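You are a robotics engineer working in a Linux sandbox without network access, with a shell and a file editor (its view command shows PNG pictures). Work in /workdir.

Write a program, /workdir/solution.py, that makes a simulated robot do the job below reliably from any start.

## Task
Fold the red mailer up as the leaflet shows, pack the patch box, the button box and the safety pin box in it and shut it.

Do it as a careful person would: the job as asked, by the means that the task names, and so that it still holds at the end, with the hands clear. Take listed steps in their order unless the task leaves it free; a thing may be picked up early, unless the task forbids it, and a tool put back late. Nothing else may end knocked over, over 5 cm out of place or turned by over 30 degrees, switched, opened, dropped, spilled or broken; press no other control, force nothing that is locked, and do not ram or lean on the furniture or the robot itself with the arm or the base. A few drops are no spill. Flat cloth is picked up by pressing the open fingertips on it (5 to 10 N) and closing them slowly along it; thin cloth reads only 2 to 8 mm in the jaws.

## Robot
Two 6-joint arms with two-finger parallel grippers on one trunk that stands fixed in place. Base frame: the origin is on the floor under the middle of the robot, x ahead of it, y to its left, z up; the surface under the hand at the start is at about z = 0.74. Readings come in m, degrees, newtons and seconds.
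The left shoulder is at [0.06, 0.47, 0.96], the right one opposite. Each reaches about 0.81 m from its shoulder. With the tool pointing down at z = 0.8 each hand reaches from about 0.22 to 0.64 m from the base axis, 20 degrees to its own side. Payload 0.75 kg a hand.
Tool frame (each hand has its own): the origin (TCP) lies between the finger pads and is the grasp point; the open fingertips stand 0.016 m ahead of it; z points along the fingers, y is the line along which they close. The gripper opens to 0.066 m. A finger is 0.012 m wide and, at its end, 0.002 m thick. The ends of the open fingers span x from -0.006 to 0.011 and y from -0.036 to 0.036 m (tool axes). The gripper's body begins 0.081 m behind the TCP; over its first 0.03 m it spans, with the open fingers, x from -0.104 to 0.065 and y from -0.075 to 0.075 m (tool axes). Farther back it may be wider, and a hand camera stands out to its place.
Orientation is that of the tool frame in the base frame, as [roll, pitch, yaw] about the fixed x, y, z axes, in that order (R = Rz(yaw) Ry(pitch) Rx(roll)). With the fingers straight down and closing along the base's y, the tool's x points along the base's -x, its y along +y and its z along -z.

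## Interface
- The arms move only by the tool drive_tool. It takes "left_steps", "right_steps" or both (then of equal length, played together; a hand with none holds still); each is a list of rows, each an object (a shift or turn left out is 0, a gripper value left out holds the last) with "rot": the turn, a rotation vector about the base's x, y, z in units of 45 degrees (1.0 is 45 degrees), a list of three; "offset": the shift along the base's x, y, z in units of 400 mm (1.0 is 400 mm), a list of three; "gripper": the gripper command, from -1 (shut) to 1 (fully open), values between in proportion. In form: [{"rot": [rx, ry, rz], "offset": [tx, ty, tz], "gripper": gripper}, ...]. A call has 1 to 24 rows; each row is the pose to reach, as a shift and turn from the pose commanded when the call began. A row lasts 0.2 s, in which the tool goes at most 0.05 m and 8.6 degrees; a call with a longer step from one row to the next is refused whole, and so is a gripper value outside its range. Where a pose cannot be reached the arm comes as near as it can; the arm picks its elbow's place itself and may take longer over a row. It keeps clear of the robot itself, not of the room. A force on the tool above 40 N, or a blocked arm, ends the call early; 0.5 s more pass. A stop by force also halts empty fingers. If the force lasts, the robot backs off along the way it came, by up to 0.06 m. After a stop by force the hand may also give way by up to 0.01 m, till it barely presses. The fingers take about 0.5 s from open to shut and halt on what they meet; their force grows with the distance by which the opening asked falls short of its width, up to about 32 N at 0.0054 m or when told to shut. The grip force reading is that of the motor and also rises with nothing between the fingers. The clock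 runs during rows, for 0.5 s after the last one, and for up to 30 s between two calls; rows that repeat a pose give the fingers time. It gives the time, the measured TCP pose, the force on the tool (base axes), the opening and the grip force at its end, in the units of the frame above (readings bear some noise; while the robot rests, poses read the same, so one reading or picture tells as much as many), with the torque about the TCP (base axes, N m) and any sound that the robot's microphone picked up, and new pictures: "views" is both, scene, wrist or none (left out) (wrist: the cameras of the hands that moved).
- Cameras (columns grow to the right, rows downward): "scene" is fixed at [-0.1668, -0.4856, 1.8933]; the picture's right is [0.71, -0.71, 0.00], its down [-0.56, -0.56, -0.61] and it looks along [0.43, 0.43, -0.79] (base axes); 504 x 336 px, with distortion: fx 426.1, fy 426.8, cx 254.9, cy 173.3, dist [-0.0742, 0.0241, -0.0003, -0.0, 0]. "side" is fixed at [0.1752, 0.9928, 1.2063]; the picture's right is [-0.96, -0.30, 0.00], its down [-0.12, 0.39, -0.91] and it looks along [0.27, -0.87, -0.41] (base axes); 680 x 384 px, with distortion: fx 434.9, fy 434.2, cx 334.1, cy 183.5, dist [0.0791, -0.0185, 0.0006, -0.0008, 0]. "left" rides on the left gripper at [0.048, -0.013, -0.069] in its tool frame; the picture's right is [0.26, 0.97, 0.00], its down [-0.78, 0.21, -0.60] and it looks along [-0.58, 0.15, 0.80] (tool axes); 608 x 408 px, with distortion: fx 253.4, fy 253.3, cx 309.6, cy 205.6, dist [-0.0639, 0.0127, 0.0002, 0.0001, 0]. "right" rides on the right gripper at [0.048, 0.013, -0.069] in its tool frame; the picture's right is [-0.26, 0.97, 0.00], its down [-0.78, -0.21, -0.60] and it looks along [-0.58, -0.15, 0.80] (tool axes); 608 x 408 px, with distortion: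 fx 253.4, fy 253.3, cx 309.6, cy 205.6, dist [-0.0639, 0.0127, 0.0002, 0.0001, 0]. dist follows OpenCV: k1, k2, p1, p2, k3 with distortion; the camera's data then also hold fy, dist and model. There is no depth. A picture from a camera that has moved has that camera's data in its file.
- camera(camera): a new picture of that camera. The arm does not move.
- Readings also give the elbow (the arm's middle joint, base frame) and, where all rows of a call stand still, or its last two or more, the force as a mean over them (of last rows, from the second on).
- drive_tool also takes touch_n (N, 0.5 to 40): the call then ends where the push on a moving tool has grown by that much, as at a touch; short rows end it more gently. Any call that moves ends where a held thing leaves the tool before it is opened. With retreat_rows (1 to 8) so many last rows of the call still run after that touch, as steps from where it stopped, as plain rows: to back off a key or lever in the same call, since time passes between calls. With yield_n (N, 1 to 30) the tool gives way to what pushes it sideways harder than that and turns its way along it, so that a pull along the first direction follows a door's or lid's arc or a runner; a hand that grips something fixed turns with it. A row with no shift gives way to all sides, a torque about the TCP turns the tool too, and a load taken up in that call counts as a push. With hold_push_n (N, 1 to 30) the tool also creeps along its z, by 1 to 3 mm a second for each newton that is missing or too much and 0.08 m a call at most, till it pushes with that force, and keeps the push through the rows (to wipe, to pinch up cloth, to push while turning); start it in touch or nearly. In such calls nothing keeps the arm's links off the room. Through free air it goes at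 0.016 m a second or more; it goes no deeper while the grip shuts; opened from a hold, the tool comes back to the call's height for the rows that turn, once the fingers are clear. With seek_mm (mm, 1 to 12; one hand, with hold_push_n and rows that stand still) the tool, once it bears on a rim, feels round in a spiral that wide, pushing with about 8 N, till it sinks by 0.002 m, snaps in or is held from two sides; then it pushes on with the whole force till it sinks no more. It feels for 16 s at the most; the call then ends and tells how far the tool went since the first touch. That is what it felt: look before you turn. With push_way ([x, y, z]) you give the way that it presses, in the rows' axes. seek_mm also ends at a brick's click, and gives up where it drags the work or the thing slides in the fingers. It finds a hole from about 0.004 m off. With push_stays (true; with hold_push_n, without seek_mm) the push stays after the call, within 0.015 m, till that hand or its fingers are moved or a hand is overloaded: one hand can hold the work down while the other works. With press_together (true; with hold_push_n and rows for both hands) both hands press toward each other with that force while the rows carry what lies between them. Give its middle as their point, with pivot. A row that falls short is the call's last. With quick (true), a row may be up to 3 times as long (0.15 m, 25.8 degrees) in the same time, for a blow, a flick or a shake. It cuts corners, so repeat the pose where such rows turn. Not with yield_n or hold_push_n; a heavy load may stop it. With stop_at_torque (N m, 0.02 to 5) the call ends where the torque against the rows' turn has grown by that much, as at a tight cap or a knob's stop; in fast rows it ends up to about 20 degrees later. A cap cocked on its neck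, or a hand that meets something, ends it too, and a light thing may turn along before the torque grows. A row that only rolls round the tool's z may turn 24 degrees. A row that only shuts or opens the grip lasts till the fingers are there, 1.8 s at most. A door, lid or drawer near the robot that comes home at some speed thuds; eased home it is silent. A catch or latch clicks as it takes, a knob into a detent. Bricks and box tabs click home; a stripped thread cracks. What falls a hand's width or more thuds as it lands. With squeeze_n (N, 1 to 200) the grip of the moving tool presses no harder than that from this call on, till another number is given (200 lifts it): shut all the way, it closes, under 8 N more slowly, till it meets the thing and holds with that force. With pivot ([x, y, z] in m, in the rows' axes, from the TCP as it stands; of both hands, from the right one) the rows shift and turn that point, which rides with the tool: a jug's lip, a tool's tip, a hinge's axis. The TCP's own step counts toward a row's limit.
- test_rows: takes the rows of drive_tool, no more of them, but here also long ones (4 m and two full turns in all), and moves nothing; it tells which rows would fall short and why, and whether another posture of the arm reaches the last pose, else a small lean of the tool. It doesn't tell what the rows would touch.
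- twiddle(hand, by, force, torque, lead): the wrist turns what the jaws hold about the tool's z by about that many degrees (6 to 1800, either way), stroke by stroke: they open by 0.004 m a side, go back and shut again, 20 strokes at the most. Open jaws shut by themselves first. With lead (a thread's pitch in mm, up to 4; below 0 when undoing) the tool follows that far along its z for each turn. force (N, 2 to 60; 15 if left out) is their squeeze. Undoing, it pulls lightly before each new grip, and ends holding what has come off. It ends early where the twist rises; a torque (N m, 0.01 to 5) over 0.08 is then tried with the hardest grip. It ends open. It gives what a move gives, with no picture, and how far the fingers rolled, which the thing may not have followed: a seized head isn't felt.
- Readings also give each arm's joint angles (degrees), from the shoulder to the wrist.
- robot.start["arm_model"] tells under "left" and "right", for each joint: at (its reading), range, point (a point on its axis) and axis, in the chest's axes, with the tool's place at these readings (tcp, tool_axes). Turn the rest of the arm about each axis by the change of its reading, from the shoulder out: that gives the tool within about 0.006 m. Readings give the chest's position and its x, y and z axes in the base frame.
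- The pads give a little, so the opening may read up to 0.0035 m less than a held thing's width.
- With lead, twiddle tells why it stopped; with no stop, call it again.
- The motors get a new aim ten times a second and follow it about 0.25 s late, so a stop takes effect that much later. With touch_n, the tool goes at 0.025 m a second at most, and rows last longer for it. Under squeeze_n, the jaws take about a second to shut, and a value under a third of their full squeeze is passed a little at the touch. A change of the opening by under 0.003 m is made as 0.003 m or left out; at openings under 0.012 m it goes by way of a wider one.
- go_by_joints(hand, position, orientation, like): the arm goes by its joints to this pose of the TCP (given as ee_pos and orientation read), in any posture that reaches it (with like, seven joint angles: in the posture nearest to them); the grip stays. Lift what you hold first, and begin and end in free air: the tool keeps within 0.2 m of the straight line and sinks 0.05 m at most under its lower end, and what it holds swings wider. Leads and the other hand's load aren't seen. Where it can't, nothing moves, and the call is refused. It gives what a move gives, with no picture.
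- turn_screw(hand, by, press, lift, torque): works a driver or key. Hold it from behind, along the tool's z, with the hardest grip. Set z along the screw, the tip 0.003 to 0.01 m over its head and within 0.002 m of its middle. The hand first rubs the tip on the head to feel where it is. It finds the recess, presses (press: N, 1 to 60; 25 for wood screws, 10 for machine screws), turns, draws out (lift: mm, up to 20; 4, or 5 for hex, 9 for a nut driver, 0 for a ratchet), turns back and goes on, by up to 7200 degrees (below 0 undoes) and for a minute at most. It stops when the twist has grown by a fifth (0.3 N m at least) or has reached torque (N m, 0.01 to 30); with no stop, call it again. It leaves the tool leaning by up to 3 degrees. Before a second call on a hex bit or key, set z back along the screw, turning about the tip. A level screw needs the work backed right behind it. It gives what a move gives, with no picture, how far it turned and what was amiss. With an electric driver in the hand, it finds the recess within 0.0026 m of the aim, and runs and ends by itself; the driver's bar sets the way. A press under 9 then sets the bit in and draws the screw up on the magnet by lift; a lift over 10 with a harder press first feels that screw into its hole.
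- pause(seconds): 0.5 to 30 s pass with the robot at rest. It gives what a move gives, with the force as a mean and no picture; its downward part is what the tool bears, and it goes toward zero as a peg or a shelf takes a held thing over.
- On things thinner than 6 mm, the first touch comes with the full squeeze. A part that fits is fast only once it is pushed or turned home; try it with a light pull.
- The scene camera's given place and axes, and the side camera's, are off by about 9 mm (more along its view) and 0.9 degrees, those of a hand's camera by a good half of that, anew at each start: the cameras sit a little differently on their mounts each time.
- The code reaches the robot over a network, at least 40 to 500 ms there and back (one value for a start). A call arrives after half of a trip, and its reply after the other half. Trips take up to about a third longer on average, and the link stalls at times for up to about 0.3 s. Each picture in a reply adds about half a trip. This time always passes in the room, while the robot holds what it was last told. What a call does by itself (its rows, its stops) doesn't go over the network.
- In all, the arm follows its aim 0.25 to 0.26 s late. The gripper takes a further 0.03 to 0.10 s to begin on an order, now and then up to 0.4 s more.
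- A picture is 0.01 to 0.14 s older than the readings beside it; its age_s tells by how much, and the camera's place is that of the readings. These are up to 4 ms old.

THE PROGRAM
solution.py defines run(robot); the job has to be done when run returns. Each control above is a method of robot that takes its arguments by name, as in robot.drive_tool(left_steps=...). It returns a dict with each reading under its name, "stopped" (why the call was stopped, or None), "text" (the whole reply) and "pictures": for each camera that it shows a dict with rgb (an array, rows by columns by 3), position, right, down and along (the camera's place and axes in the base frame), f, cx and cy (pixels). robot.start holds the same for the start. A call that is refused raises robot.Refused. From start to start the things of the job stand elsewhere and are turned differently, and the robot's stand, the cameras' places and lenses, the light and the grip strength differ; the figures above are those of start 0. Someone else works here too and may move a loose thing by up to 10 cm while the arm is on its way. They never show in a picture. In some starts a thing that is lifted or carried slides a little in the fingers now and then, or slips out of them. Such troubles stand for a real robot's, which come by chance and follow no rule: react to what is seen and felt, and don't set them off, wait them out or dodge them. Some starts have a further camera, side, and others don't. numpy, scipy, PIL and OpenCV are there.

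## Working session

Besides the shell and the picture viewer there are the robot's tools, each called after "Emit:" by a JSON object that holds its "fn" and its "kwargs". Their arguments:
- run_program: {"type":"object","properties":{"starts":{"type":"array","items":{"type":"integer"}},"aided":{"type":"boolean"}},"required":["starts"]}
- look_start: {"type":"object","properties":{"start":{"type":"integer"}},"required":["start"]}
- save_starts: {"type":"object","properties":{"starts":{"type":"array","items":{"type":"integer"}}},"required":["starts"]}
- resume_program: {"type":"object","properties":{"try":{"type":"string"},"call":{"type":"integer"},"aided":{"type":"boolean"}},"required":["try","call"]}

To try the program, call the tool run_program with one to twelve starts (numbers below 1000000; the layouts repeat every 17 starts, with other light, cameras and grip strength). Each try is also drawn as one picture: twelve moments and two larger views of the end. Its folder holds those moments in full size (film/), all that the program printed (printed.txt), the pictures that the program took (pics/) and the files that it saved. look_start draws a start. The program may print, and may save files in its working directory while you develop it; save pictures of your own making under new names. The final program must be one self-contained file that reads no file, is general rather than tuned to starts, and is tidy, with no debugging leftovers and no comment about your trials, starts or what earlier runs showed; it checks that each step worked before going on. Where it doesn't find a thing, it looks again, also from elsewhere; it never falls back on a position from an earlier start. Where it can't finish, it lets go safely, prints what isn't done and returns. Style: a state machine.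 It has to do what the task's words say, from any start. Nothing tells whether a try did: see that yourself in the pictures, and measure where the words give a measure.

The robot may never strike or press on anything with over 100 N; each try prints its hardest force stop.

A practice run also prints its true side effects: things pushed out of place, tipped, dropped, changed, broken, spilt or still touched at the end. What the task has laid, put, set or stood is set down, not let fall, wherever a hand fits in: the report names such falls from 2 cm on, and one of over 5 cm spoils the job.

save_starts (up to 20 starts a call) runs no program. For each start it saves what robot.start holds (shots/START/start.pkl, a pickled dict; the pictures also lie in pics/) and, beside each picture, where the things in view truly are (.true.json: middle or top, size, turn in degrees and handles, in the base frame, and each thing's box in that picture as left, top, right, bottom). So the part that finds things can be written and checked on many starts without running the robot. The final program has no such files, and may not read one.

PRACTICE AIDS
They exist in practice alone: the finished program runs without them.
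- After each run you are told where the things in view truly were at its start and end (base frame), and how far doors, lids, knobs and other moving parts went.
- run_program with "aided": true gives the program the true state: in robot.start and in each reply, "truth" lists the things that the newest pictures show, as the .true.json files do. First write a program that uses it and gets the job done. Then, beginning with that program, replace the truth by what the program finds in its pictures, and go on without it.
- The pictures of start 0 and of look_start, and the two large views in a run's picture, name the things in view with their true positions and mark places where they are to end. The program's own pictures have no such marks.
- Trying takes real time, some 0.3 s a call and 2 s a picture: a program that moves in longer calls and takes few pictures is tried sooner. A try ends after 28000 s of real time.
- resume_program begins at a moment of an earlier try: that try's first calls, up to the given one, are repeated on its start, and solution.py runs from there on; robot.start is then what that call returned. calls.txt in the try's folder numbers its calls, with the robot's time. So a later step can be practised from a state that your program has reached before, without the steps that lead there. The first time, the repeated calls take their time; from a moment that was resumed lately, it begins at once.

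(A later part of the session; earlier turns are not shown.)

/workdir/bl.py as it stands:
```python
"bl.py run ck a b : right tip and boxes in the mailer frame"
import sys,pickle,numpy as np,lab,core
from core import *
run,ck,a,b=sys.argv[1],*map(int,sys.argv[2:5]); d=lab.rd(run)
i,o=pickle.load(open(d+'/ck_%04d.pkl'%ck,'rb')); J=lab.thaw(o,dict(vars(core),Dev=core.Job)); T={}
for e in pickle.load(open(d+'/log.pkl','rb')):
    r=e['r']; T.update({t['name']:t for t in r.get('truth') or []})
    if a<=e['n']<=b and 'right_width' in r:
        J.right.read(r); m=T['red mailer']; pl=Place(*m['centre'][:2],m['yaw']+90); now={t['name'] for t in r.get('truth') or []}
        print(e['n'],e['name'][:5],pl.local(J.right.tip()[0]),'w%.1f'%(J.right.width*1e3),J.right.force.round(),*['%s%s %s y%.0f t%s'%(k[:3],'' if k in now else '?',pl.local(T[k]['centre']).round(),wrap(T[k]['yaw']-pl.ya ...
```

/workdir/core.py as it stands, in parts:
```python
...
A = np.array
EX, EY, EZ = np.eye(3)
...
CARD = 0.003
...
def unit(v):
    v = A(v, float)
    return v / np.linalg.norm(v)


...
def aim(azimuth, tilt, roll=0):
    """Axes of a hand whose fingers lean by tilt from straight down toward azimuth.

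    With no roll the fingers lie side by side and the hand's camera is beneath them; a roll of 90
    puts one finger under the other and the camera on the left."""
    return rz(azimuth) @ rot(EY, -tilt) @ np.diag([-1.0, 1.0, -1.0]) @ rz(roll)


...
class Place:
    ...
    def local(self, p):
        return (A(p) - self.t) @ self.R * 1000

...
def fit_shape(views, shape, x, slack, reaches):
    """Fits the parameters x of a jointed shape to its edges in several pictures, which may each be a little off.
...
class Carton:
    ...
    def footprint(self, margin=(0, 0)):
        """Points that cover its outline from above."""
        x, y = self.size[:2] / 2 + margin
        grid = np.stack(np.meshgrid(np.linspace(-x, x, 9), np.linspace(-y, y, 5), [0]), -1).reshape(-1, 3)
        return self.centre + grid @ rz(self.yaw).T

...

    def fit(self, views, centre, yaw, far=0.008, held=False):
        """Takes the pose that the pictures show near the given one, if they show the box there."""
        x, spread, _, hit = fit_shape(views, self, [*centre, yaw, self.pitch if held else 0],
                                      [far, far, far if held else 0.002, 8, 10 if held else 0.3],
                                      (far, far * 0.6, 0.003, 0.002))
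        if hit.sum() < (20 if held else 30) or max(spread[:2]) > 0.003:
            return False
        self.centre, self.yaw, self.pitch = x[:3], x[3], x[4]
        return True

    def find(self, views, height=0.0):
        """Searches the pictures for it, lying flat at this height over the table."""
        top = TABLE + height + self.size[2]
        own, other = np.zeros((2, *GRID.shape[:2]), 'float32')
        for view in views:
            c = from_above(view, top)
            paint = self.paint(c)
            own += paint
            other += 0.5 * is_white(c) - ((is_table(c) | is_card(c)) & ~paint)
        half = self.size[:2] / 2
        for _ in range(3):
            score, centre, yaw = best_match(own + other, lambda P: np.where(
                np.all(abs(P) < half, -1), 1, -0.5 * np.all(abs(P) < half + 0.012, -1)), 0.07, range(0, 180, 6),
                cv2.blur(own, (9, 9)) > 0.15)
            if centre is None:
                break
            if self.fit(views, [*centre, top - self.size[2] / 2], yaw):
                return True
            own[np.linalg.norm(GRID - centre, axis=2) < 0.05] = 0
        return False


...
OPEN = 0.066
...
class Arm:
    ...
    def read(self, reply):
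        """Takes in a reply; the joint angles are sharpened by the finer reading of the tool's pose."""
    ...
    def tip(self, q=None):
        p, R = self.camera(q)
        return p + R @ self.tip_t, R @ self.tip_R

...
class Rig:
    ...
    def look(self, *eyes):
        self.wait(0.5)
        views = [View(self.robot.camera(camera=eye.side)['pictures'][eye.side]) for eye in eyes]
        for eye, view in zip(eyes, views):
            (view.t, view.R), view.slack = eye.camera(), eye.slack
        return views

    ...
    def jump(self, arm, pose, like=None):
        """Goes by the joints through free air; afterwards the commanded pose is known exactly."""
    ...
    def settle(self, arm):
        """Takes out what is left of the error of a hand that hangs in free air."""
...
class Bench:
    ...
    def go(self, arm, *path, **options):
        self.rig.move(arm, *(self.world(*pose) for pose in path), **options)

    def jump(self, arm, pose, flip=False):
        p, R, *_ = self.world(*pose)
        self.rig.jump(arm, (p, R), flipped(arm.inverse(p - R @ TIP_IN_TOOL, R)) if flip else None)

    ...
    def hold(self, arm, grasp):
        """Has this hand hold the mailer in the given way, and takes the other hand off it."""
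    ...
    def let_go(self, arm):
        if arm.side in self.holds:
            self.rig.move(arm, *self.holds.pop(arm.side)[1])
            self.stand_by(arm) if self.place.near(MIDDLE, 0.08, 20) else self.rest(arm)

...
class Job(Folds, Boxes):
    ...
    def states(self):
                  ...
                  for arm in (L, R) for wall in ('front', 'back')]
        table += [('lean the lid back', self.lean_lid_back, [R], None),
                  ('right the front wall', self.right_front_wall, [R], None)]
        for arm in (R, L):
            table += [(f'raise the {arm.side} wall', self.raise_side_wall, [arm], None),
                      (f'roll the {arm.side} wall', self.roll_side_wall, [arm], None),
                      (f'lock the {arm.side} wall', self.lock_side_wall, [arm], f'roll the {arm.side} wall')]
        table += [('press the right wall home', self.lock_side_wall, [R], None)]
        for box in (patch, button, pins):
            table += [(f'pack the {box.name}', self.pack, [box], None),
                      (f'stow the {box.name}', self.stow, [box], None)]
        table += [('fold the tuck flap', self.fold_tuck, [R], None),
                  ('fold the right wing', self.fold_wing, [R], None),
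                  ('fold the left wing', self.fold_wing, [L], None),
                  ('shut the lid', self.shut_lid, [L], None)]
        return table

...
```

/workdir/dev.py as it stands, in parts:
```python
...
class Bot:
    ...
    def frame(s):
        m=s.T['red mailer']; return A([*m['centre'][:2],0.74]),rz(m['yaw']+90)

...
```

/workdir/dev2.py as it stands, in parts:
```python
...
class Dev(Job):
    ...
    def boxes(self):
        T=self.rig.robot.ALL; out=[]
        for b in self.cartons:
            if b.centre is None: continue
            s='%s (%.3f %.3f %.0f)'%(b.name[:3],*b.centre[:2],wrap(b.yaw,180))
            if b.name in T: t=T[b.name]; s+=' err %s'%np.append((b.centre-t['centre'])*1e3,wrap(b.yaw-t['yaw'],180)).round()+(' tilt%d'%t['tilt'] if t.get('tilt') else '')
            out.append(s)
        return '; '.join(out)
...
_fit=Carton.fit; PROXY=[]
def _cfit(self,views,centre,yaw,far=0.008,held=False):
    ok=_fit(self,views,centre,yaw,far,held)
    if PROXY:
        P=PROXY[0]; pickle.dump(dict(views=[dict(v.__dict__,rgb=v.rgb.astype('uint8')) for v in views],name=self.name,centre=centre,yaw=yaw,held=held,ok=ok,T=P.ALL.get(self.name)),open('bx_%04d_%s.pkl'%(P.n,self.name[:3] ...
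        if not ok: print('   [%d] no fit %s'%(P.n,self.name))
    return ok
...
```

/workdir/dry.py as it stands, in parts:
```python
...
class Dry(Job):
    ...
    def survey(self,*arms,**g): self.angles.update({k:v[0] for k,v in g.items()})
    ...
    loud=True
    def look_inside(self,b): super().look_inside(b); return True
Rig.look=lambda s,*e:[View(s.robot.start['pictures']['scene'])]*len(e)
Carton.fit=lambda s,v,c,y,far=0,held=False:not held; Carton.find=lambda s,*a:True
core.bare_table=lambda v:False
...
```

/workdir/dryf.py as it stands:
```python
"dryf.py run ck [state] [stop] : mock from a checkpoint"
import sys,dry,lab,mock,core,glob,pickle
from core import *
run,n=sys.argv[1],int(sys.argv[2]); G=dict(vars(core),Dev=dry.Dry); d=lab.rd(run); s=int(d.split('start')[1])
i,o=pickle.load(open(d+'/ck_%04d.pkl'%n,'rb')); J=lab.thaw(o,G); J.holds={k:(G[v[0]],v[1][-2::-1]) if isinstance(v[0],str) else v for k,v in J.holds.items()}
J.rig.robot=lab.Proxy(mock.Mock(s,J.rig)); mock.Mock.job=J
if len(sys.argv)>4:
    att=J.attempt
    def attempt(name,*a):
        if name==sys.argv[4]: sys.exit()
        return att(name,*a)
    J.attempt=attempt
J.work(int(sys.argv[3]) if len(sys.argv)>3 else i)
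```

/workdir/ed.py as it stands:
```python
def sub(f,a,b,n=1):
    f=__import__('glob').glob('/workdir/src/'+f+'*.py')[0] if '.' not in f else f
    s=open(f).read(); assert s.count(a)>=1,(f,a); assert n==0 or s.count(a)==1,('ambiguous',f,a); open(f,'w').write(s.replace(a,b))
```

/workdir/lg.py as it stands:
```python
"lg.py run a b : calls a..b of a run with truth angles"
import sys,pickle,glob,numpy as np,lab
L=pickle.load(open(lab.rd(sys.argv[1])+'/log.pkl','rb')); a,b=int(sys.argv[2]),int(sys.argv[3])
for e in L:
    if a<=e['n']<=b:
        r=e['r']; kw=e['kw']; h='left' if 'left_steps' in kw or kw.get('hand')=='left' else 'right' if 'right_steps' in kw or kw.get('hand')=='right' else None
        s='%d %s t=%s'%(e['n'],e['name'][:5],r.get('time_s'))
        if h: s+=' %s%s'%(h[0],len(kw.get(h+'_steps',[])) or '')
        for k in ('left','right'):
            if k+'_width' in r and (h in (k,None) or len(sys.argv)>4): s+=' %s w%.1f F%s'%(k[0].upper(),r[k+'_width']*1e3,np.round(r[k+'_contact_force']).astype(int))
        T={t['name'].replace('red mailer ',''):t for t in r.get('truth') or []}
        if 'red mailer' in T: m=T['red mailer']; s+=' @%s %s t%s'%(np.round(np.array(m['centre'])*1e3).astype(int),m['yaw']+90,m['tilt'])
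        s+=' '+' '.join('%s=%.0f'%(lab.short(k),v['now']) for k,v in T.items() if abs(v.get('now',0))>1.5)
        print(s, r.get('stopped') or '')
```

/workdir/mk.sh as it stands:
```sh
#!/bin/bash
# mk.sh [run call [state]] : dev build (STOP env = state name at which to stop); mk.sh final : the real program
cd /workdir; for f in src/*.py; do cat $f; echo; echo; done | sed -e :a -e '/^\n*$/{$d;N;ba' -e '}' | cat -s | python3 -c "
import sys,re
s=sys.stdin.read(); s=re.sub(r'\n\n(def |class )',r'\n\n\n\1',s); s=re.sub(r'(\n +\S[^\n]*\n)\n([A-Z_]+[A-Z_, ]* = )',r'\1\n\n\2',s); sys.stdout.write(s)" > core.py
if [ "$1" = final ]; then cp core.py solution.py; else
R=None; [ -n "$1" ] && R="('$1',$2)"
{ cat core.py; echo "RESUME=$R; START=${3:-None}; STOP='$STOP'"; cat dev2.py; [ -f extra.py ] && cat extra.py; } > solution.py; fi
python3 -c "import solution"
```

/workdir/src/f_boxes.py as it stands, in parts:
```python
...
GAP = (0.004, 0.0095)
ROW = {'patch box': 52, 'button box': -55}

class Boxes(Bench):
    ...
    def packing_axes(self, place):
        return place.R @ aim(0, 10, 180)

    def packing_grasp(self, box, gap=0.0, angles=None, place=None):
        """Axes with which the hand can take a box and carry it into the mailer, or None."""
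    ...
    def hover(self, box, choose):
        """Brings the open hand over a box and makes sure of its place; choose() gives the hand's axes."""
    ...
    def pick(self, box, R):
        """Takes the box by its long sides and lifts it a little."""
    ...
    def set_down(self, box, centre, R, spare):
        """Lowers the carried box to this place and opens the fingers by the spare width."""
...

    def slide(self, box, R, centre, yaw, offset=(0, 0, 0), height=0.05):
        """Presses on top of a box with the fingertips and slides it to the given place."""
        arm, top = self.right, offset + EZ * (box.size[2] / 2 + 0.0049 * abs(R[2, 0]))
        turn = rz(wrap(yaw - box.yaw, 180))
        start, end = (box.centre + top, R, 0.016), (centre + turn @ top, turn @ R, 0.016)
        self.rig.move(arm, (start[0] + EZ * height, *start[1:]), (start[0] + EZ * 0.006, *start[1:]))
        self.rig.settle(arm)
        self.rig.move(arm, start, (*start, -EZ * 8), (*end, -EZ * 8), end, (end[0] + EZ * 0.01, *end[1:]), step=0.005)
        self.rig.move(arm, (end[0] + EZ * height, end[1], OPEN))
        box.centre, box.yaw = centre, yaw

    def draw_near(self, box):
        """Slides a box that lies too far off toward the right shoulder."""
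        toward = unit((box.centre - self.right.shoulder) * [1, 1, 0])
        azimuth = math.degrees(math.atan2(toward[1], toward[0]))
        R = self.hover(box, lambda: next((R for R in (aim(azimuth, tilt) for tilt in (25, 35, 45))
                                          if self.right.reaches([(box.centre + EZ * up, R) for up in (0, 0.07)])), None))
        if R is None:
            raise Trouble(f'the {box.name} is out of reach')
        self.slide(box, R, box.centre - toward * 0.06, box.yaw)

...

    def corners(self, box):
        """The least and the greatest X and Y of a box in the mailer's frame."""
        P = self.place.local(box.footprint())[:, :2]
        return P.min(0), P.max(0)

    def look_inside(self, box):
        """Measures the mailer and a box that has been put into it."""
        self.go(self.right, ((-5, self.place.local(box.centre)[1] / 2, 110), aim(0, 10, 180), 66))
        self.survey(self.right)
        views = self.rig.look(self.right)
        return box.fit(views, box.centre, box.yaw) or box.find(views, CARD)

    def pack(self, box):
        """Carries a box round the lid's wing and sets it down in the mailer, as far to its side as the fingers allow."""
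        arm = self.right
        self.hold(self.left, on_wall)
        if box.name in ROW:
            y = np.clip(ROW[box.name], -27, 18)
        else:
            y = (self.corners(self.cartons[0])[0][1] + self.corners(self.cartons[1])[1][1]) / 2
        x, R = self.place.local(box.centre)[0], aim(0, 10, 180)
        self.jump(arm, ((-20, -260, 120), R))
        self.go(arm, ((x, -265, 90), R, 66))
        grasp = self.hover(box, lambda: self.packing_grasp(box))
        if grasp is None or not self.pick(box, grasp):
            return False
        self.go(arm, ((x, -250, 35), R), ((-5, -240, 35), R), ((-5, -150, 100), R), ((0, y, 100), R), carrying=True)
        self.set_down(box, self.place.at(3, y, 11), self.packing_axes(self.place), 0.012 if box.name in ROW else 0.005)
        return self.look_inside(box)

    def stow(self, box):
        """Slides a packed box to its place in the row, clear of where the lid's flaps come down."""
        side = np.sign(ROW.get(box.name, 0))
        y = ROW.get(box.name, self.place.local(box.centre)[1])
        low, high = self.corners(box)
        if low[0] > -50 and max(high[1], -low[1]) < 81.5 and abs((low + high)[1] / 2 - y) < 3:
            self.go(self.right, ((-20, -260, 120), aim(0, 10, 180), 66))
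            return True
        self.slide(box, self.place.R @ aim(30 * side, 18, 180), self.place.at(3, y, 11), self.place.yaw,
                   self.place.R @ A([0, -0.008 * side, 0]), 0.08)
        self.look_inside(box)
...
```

View /workdir/v/a.png

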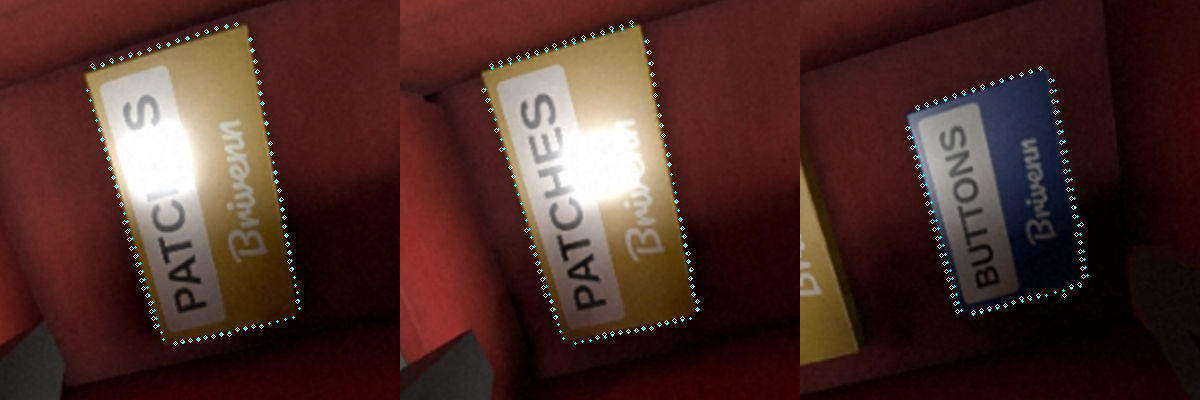

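```bash
cd /workdir && python3 - <<'EOF'
from ed import sub
sub('b2','''    def fit(self, views, centre, yaw, far=0.008, held=False):
        """Takes the pose that the pictures show near the given one, if they show the box there."""
        x, spread, _, hit = fit_shape(views, self, [*centre, yaw, self.pitch if held else 0],
                                      [far, far, far if held else 0.002, 8, 10 if held else 0.3],
                                      (far, far * 0.6, 0.003, 0.002))
        if hit.sum() < (20 if held else 30) or max(spread[:2]) > 0.003:
            return False
        self.centre, self.yaw, self.pitch = x[:3], x[3], x[4]
        return True
''','''    def fit(self, views, centre, yaw, held=False):
        """Takes the pose that the pictures show near the given one, if they show the box there."""
        fits = [fit_shape(views, self, [*centre, yaw, self.pitch if held else 0],
                          [far, far, 0.008 if held else 0.002, 8, 10 if held else 0.3], (far, far * 0.6, 0.003, 0.002))
                for far in (0.008, 0.018)]
        x, spread, _, hit = max(fits, key=lambda fit: fit[3].sum())
        if hit.sum() < (20 if held else 30) or max(spread[:2]) > 0.003:
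            return False
        self.centre, self.yaw, self.pitch = x[:3], x[3], x[4]
        return True
''')
sub('b2','cv2.blur(own, (9, 9)) > 0.15)','cv2.blur(own, (15, 15)) > 0.08)')
s=open('src/f_boxes.py').read()
i=s.index('    def corners(self, box):')
s=s[:i]+'''    def corners(self, box):
        """The least and the greatest X and Y of a box in the mailer's frame."""
        P = self.place.local(box.footprint())[:, :2]
        return P.min(0), P.max(0)

    def look_inside(self, *boxes):
        """Measures the mailer and boxes that have been put into it."""
        self.go(self.right, ((-5, np.clip(self.place.local(boxes[0].centre)[1] / 2, -25, 20), 110), aim(0, 10, 180), 66))
        self.survey(self.right, self.left)
        views = self.rig.look(self.right)
        return all([box.fit(views, box.centre, box.yaw) or box.find(views, CARD) for box in boxes])

    def pack(self, box):
        """Carries a box round the lid's wing and sets it down in the mailer, as far to its side as the fingers allow."""
        arm = self.right
        for hand in self.rig.arms:
            self.let_go(hand)
        if box.name in ROW:
            y = 18 * ROW[box.name] if box is self.cartons[0] else -27
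        else:
            y = (self.corners(self.cartons[0])[0][1] + self.corners(self.cartons[1])[1][1]) / 2
        x, R = self.place.local(box.centre)[0], aim(0, 10, 180)
        self.jump(arm, ((-20, -260, 120), R))
        self.go(arm, ((x, -265, 90), R, 66))
        grasp = self.hover(box, lambda: self.packing_grasp(box))
        if grasp is None or not self.pick(box, grasp):
            return False
        self.go(arm, ((x, -250, 35), R), ((-5, -240, 35), R), ((-5, -150, 100), R), ((0, y, 100), R), carrying=True)
        self.set_down(box, self.place.at(3, y, 11), self.packing_axes(self.place), 0.012 if box.name in ROW else 0.004)
        return self.look_inside(box)

    def shove(self, box, side, way):
        """Pushes a packed box by so many millimetres toward its side, with the back of the shut fingers."""
        arm, (x, y, _) = self.right, self.place.local(box.centre)
        touch = y - side * (box.size[1] * 500 + 6)

        def at(beyond, z):
            return (x + 2, touch + side * beyond, z), aim(0, 10, 180), 0

        self.go(arm, at(-10, 100), at(-10, 30))
        self.go(arm, at(-10, 9), at(way - 1.5, 9), step=0.006)
        lag = side * (at(way, 9)[0][1] - self.place.local(arm.tip()[0])[1])
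        self.go(arm, at(way - 1.5 + max(lag, 0), 9), step=0.003)
        self.go(arm, at(way - 10, 12), at(way - 10, 100))
        box.centre, box.yaw = self.place.at(x, y + side * way, 11), self.place.yaw

    def stow(self, box):
        """Pushes a packed box out to its end of the row, which leaves room for the fingers in the middle."""
        side = ROW[box.name]
        for _ in range(4):
            low, high = self.corners(box)
            way = ROW_END - max(side * low[1], side * high[1])
            if way < 2.5:
                return True
            self.shove(box, side, way)
            if not self.look_inside(box):
                break
        return False

    def tidy_row(self):
        """Slides any packed box back that lies where the lid's flaps will come down."""
        for _ in range(6):
            if not self.look_inside(*self.cartons[::-1]):
                return False
            overs = [np.maximum(ROOM[0] - low, 0) - np.maximum(high - ROOM[1], 0) for low, high in map(self.corners, self.cartons)]
            over, box = max(zip(overs, self.cartons), key=lambda pair: abs(pair[0]).max())
            if not over.any():
                self.go(self.right, ((-20, -260, 120), aim(0, 10, 180), 66))
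                return True
            side, move = ROW.get(box.name, 0), self.place.R @ [*(over + 3 * np.sign(over)), 0] / 1000
            self.hold(self.left, on_wall)
            self.slide(box, self.place.R @ aim(30 * side, 18, 180), move, self.place.R @ A([0, -0.012 * side, 0]), 0.08)
        return False
'''
s=s.replace("ROW = {'patch box': 52, 'button box': -55}","ROW = {'patch box': 1, 'button box': -1}\nROW_END = 80\nROOM = A([[-51, -83], [60, 83]])")
s=s.replace("y = 18 * ROW[box.name] if box is self.cartons[0] else -27","y = 18 if ROW[box.name] > 0 else -27")
i=s.index('    def slide(self, box'); j=s.index('    def draw_near')
s=s[:i]+'''    def slide(self, box, R, move, offset=(0, 0, 0), height=0.05):
        """Presses on top of a box with the fingertips and slides it; the fingers go farther, since they slip."""
        arm, start = self.right, box.centre + offset + EZ * (box.size[2] / 2 + 0.0049 * abs(R[2, 0]))
        end = start + 1.3 * move + 0.004 * unit(move)
        self.rig.move(arm, (start + EZ * height, R, 0.016), (start + EZ * 0.006, R, None))
        self.rig.settle(arm)
        self.rig.move(arm, (start, R, None), (start, R, None, -EZ * 8), (end, R, None, -EZ * 8), (end, R, None),
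                      (end + EZ * 0.01, R, None), step=0.005)
        self.rig.move(arm, (end + EZ * height, R, OPEN))
        box.centre = box.centre + move

'''+s[j:]
s=s.replace("self.slide(box, R, box.centre - toward * 0.06, box.yaw)","self.slide(box, R, -0.06 * toward)")
open('src/f_boxes.py','w').write(s)
sub('g_','''        for box in (patch, button, pins):
            table += [(f'pack the {box.name}', self.pack, [box], None),
                      (f'stow the {box.name}', self.stow, [box], None)]
        table += [('fold the tuck flap\'''','''        for box in (patch, button):
            table += [(f'pack the {box.name}', self.pack, [box], None),
                      (f'stow the {box.name}', self.stow, [box], None)]
        table += [(f'pack the {pins.name}', self.pack, [pins], None),
                  ('tidy the row of boxes', self.tidy_row, [], None),
                  ('fold the tuck flap\'''')
sub('dev2.py','''def _cfit(self,views,centre,yaw,far=0.008,held=False):
    ok=_fit(self,views,centre,yaw,far,held)''','''def _cfit(self,views,centre,yaw,held=False):
    ok=_fit(self,views,centre,yaw,held)''')
sub('dry.py','lambda s,v,c,y,far=0,held=False','lambda s,v,c,y,held=False')
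sub('dry.py','def look_inside(self,b): super().look_inside(b); return True','def look_inside(self,*b): super().look_inside(*b); return True')
EOF
./mk.sh 59 478 25 && python3 tb3.py 59 | cut -d'|' -f1,4 ; python3 dryf.py 59 478 25 2>&1 | tail -30
```

```text
0492_pat | h25/92 sp8.0 e[  1 -11   2  -1] find [1. 0. 2.]
0516_pat | h20/92 sp8.0 e[  0 -11   1  -1] find [0. 0. 1.]
0526_pat | h24/92 sp8.0 e[  0 -11   1   0] find [ 1. -0.  1.]
0533_but | h22/72 sp8.0 e[  1 -11   1  -2] find [ 0.  1. -1.]
0556_but | h21/72 sp8.0 e[  1 -11   0   0] find [1. 1. 0.]
0567_but | h18/80 sp1.3 e[  1 -11   0  -1] find [0. 1. 0.]
0578_but | h21/80 sp1.3 e[ 0 -8  0 -1] find [-0.  1. -0.]
0589_but | h24/80 sp1.3 e[ 0 -9  0 -1] find [0. 2. 0.]
0601_but | h21/80 sp1.3 e[ 0 -8  0 -1] find [0. 1. 0.]
pack the patch box
      ~ jump R.q7=161
      ~ drive R.q7=160
      ~ drive R.q7=160
stow the patch box
pack the button box
stow the button box
pack the safety pin box
tidy the row of boxes
fold the tuck flap
fold the right wing
      ~ drive R.rail:rw=0
fold the left wing
      ~ drive L.rail:lw=0
shut the lid
      ~ drive L.rail:tuck=5
      ~ drive L.rail:lw=0
```

Emit:
{"fn": "resume_program", "kwargs": {"try": "059_start10", "call": 478, "aided": true}}

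```text
start 10: the program ran to its end; ended at 1147 s after 197 calls; force stops 0; side effects: none; picture: runs/060_start10/film.png
truly, at the start (base frame, m): red mailer middle [0.422, 0.262, 0.741], turned -85.0 degrees; patch box middle [0.42, -0.115, 0.748], turned -75.0 degrees; red mailer inside top [0.426, 0.262, 0.743], turned -85.0 degrees; button box middle [0.332, -0.127, 0.748], turned -79.0 degrees; safety pin box middle [0.519, -0.101, 0.748], turned -88.0 degrees; red mailer front wall middle [0.327, 0.254, 0.741], turned to 0.0 degrees (shut 90.0, open 0.0); red mailer right outer wall middle [0.433, 0.127, 0.741], turned to -0.0 degrees (shut 90.0, open 0.0); red mailer back wall middle [0.518, 0.27, 0.741], turned to -0.0 degrees (shut 90.0, open 0.0); red mailer right front ear middle [0.338, 0.133, 0.741], turned to -0.0 degrees (shut 90.0, open 0.0); red mailer right back ear middle [0.526, 0.148, 0.741], turned to 0.0 degrees (shut 90.0, open 0.0); red mailer right wall top middle [0.436, 0.088, 0.741], turned to 0.0 degrees (shut 90.0, open 0.0); red mailer left outer wall middle [0.412, 0.396, 0.741], turned to -0.0 degrees (shut 90.0, open 0.0); red mailer left front ear middle [0.319, 0.375, 0.741], turned to -0.0 degrees (shut 90.0, open 0.0); red mailer right inner wall middle [0.439, 0.048, 0.741], turned to 0.0 degrees (shut 90.0, open 0.0); red mailer left back ear middle [0.506, 0.39, 0.741], turned to 0.0 degrees (shut 90.0, open 0.0); red mailer lid middle [0.611, 0.277, 0.741], turned to -0.0 degrees (shut 90.0, open 0.0)
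truly, at the end (base frame, m): red mailer middle [0.374, 0.007, 0.741], turned -89.0 degrees; patch box middle [0.377, 0.056, 0.751], turned -2.0 degrees; button box middle [0.378, -0.049, 0.751], turned 6.0 degrees; safety pin box middle [0.377, 0.003, 0.751], turned 1.0 degrees; red mailer left wall top middle [0.373, 0.102, 0.815], turned to 90.0 degrees (shut 90.0, open 0.0); red mailer right wall top middle [0.375, -0.088, 0.815], turned to 88.6 degrees (shut 90.0, open 0.0); red mailer left outer wall middle [0.373, 0.105, 0.778], turned to 89.6 degrees (shut 90.0, open 0.0); red mailer left lid wing middle [0.374, 0.094, 0.785], turned to 90.1 degrees (shut 90.0, open 0.0); red mailer left inner wall middle [0.373, 0.098, 0.779], turned to 89.4 degrees (shut 90.0, open 0.0); tea towel middle [0.452, 0.651, 0.76], its own corners [[0.495, 0.638, 0.741], [0.531, 0.758, 0.742], [0.454, 0.738, 0.742], [0.337, 0.594, 0.741]], 24% lying open; red mailer right outer wall middle [0.375, -0.092, 0.778], turned to 89.6 degrees (shut 90.0, open 0.0); red mailer right lid wing middle [0.376, -0.08, 0.785], turned to 89.6 degrees (shut 90.0, open 0.0); red mailer right inner wall middle [0.375, -0.084, 0.779], turned to 90.8 degrees (shut 90.0, open 0.0); red mailer lid middle [0.374, 0.007, 0.812], turned to 91.2 degrees (shut 90.0, open 0.0)
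truly, parts that move: red mailer front wall turns from 90 (shut) to 0 (open) degrees: 0 at the start, 0 to 89.5 on the way, 89.3 at the end; red mailer right outer wall turns from 90 (shut) to 0 (open) degrees: -0 at the start, -0 to 90.3 on the way, 89.6 at the end; red mailer back wall turns from 90 (shut) to 0 (open) degrees: -0 at the start, -0 to 91 on the way, 91 at the end; red mailer right front ear turns from 90 (shut) to 0 (open) degrees: -0 at the start, -0 to 90 on the way, 90 at the end; red mailer right back ear turns from 90 (shut) to 0 (open) degrees: 0 at the start, 0 to 90 on the way, 90 at the end; red mailer right wall top turns from 90 (shut) to 0 (open) degrees: 0 at the start, 0 to 89.6 on the way, 88.6 at the end; red mailer left outer wall turns from 90 (shut) to 0 (open) degrees: -0 at the start, -0 to 90.2 on the way, 89.6 at the end; red mailer left front ear turns from 90 (shut) to 0 (open) degrees: -0 at the start, -0 to 89.5 on the way, 89.5 at the end
```

```bash
cd /workdir && cut -c1-250 runs/060_start10/out.txt
```

```text
recal 0.67
[478] t=852 #25 pack the patch box
   [491] width 50.8
   [496] width 50.8
   [508] survey (0.374 0.001 -1) err 0.1 0.6 -0.5 h449/874 v0.8 front=90/89 back=89/89 lid=-10/-12
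    pat (0.377 0.020 -1) err [ 1.  1.  0. -1.]; but (0.510 -0.273 -0) err [ 3.  4.  1. -1.]; saf (0.541 -0.209 -0) err [ 0.  5. -1. -0.]
[510] t=899 #26 stow the patch box
   [519] survey (0.375 0.006 -1) err -0.1 0.9 -0.3 h441/868 v0.7 front=90/89 back=89/89 lid=-11/-12
   [530] survey (0.375 0.007 -1) err 0.2 0.8 -0.3 h462/868 v0.7 front=90/89 back=89/89 lid=-11/-12
   [541] survey (0.375 0.007 -1) err 0.2 0.9 -0.3 h429/875 v0.7 front=90/89 back=89/89 lid=-12/-12
    pat (0.381 0.058 -5) err [ 1.  2.  0. -1.]; but (0.510 -0.273 -0) err [ 3.  4.  1. -1.]; saf (0.541 -0.209 -0) err [ 0.  5. -1. -0.]
[543] t=934 #27 pack the button box
   [555] width 44.9
   [559] width 44.9
   [571] survey (0.375 0.007 -1) err 0.4 0.7 -0.4 h447/873 v0.7 front=90/89 back=89/89 lid=-11/-12
    pat (0.381 0.058 -5) err [ 1.  2.  0. -1.]; but (0.376 -0.023 -1) err [ 0.  1.  0. -0.]; saf (0.541 -0.209 -0) err [ 0.  5. -1. -0.]
[573] t=974 #28 stow the button box
   [582] survey (0.375 0.006 -1) err 0.3 0.5 -0.7 h453/874 v0.7 front=90/89 back=88/89 lid=-10/-12
    pat (0.381 0.058 -5) err [ 1.  3.  0. -1.]; but (0.379 -0.047 3) err [-0.  1. -0. -1.]; saf (0.541 -0.209 -0) err [ 0.  5. -1. -0.]
[584] t=986 #29 pack the safety pin box
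   [595] width 39.0
   [599] width 39.0
   [611] survey (0.375 0.006 -1) err 0.5 0.7 -0.6 h410/875 v0.7 front=90/89 back=88/89 lid=-10/-12
    pat (0.381 0.058 -5) err [ 1.  3.  0. -1.]; but (0.379 -0.047 3) err [ 1.  3. -0. -1.]; saf (0.379 0.003 -1) err [ 0.  2.  0. -0.]
[613] t=1025 #30 tidy the row of boxes
   [618] survey (0.375 0.006 -1) err 0.4 0.5 -0.6 h447/874 v0.7 front=90/89 back=88/89 lid=-10/-12
    pat (0.381 0.056 -4) err [ 1.  1.  0. -0.]; but (0.378 -0.049 4) err [-0.  1. -1.  0.]; saf (0.379 0.003 -1) err [ 0.  2.  0. -0.]
[621] t=1032 #31 fold the tuck flap
   [629] width 1.8
   [637] survey (0.376 0.006 -1) err 2.1 3.0 -0.7 h421/790 v0.9 front=90/89 back=90/90 lid=-9/-10 tuck=57/59
[637] t=1062 #32 fold the right wing
   [646] survey (0.376 0.006 -1) err 2.3 3.1 -1.0 h570/832 v0.9 front=90/90 back=90/90 rw=85/90
[646] t=1080 #33 fold the left wing
   [660] survey (0.376 0.006 -1) err 1.4 0.9 -0.4 h586/783 v0.9 front=89/90 back=92/90 lw=90/90
[660] t=1109 #34 shut the lid
   [671] survey (0.374 0.007 1) err 0.4 0.5 -0.4 h504/601 v1.0 front=90/89 back=92/91 lid=90/91
real time 398 s
```

View /workdir/runs/060_start10/film.png

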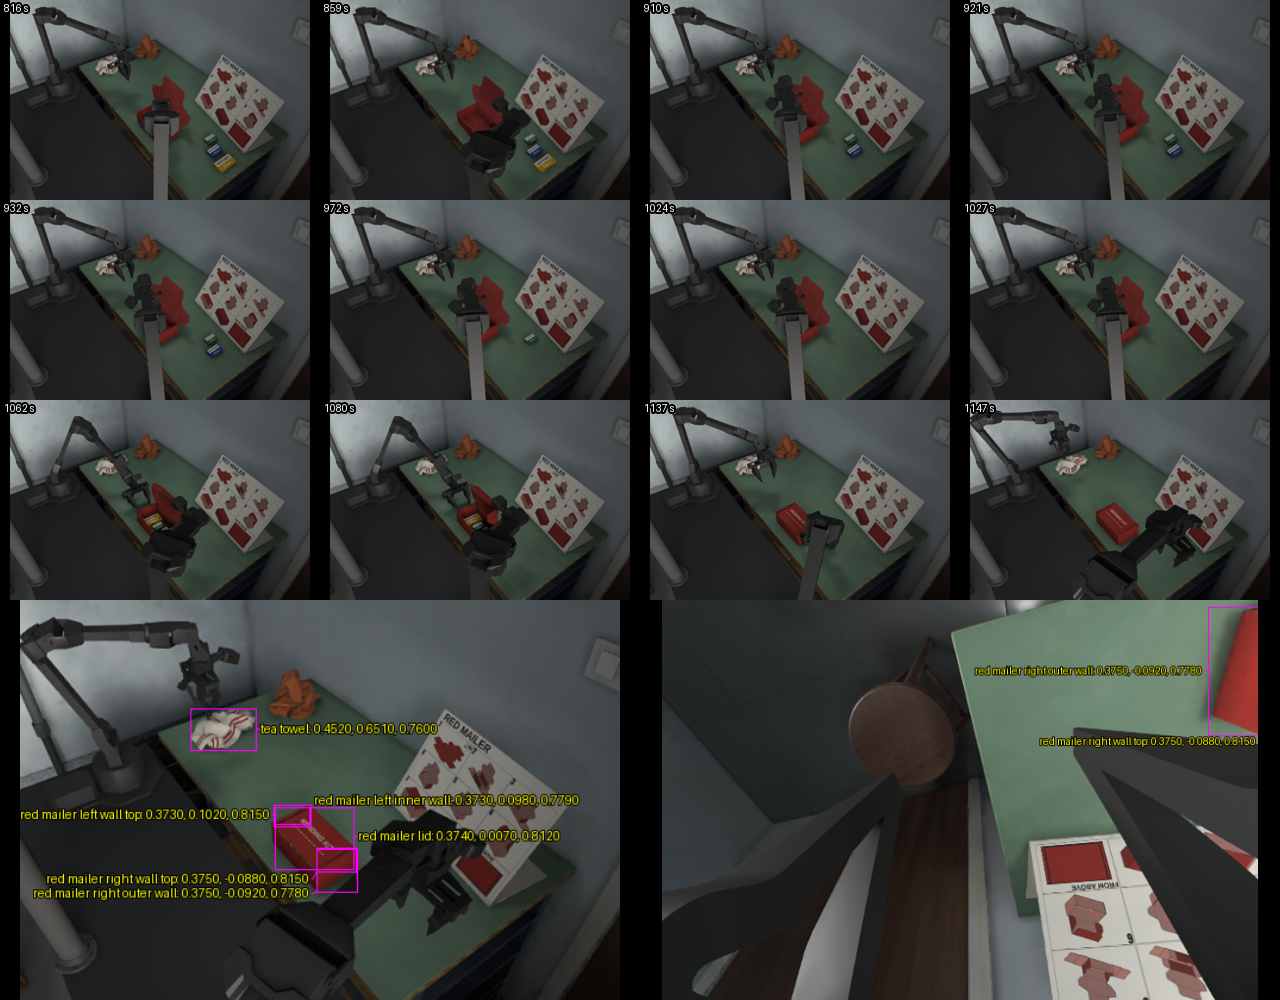

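```bash
cd /workdir; cp -r src old/src_060; cat pin.py; python3 lg.py 58 379 391 | cut -c1-200; python3 pin.py 58 379 left base 380 390
```

```text
"pin.py run ck side panel a b : tip pose in the true frame of a panel, calls a..b"
import sys,pickle,glob,numpy as np,lab
from solution import *
run,ck,side,panel,a,b=sys.argv[1:7]; d=lab.rd(run); cr,cn=ck.split(':') if ':' in ck else (run,ck)
import solution
i,o=pickle.load(open(lab.rd(cr)+'/ck_%04d.pkl'%int(cn),'rb')); J=lab.thaw(o,vars(solution)); arm=getattr(J,side); ALL={}
for e in pickle.load(open(d+'/log.pkl','rb')):
    r=e['r']; T={t['name'].replace('red mailer ',''):t for t in r.get('truth') or []}; ALL.update(T)
    if int(a)<=e['n']<=int(b) and 'left_width' in r:
        arm.read(r); p,R=arm.tip(); pl=exact_place(T) if 'red mailer' in T else J.place; ang={k:ALL[n]['now'] for k,n in NAMES.items() if n in ALL}
        Rp,tp=panel_frames(ang)[panel]; loc=(pl.local(p)-tp*1000)@Rp; Rl=Rp.T@pl.R.T@R
        chain=[]; k=panel
        while k!='base': chain.append('%s=%.0f%s'%(k,ang.get(k,0),'' if NAMES[k] in T else '?')); k=PANELS[k][0]
        print(e['n'],'mailer',pl.local(p).round(),'panel',loc.round(),'z',Rl[:,2].round(2).tolist(),'y',Rl[:,1].round(2).tolist(),*chain,'w%.1f'%(arm.width*1e3))
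379 camer t=None @[377   5 741] 0.0 t0 ro=45 rfe=91 rbe=92 lfe=91 lbe=90 
380 go_by t=671.8 l L w36.2 F[-1  3 -1] @[377   5 741] 0.0 t0 lfe=91 ro=45 rfe=91 rbe=92 lbe=90 
381 drive t=674.8 l12 L w40.1 F[-2  2  2] @[377   5 741] 0.0 t0 lbe=90 lfe=91 back=83 front=85 
382 drive t=675.9 l3 L w40.1 F[-2  0  1] @[377   5 741] 0.0 t0 lbe=90 lfe=91 back=83 front=85 
383 drive t=677.1 l3 L w40.1 F[0 0 1] @[377   5 741] 0.0 t0 lbe=90 lfe=91 back=83 front=85 
384 drive t=678.2 l3 L w40.1 F[-1  4  1] @[377   5 741] 0.0 t0 lbe=90 lfe=91 back=83 front=85 
385 drive t=680.8 l9 L w1.8 F[ 3 -2 22] @[377   5 741] 0.0 t0 lbe=89 lfe=89 back=83 front=85 
386 go_by t=682.8 r R w29.8 F[1 0 2] @[377   5 741] 0.0 t0 lbe=89 lfe=89 back=83 front=85 ro=45 
387 drive t=684.3 r3 R w65.8 F[0 0 0] @[377   5 741] 0.0 t0 lbe=89 lfe=89 back=83 front=85 ro=45 
388 drive t=688.9 r20 R w65.8 F[-2 -3  2] @[377   5 742] 0.0 t0 lbe=89 lfe=89 ri=2 rt=3 rfe=91 ro=90 rbe=92 back=83 
389 drive t=693.5 r20 R w30.1 F[-1 -5  4] @[377   6 741] 0.0 t0 rfe=91 ri=73 ro=90 lbe=89 rt=85 lfe=89 rbe=92 front=85 back=83 
390 drive t=695.1 r5 R w8.3 F[ 4  6 -3] @[377   6 742] 0.0 t0 rfe=90 ri=110 ro=90 lbe=89 rt=70 lfe=89 rbe=90 front=85 back=83 
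391 drive t=696.7 r5 R w9.0 F[ 3  6 -3] @[377   6 742] 0.0 t0 rfe=90 ri=110 ro=90 lbe=89 rt=70 lfe=89 rbe=90 front=85 back=83 
380 mailer [-58. 153. 160.] panel [-58. 153. 160.] z [0.21, 0.0, -0.98] y [-0.01, -1.0, -0.0] w36.2
381 mailer [13. 97. 11.] panel [13. 97. 11.] z [0.21, 0.0, -0.98] y [-0.0, -1.0, -0.0] w40.1
382 mailer [13. 96.  9.] panel [13. 96.  9.] z [0.21, -0.01, -0.98] y [-0.01, -1.0, 0.0] w40.1
383 mailer [13. 96.  9.] panel [13. 96.  9.] z [0.21, -0.01, -0.98] y [-0.01, -1.0, 0.0] w40.1
384 mailer [11. 98.  5.] panel [11. 98.  5.] z [0.21, 0.01, -0.98] y [-0.01, -1.0, -0.01] w40.1
385 mailer [11. 96.  5.] panel [11. 96.  5.] z [0.21, 0.0, -0.98] y [-0.01, -1.0, -0.0] w1.8
386 mailer [11. 96.  5.] panel [11. 96.  5.] z [0.21, 0.0, -0.98] y [-0.01, -1.0, -0.0] w1.8
387 mailer [11. 97.  5.] panel [11. 97.  5.] z [0.21, 0.0, -0.98] y [-0.01, -1.0, -0.0] w1.8
388 mailer [11. 97.  5.] panel [11. 97.  5.] z [0.21, -0.0, -0.98] y [-0.01, -1.0, -0.0] w1.8
389 mailer [11. 97.  4.] panel [11. 97.  4.] z [0.21, 0.0, -0.98] y [-0.01, -1.0, -0.0] w1.8
390 mailer [11. 97.  5.] panel [11. 97.  5.] z [0.2, 0.0, -0.98] y [-0.01, -1.0, -0.0] w1.8
```

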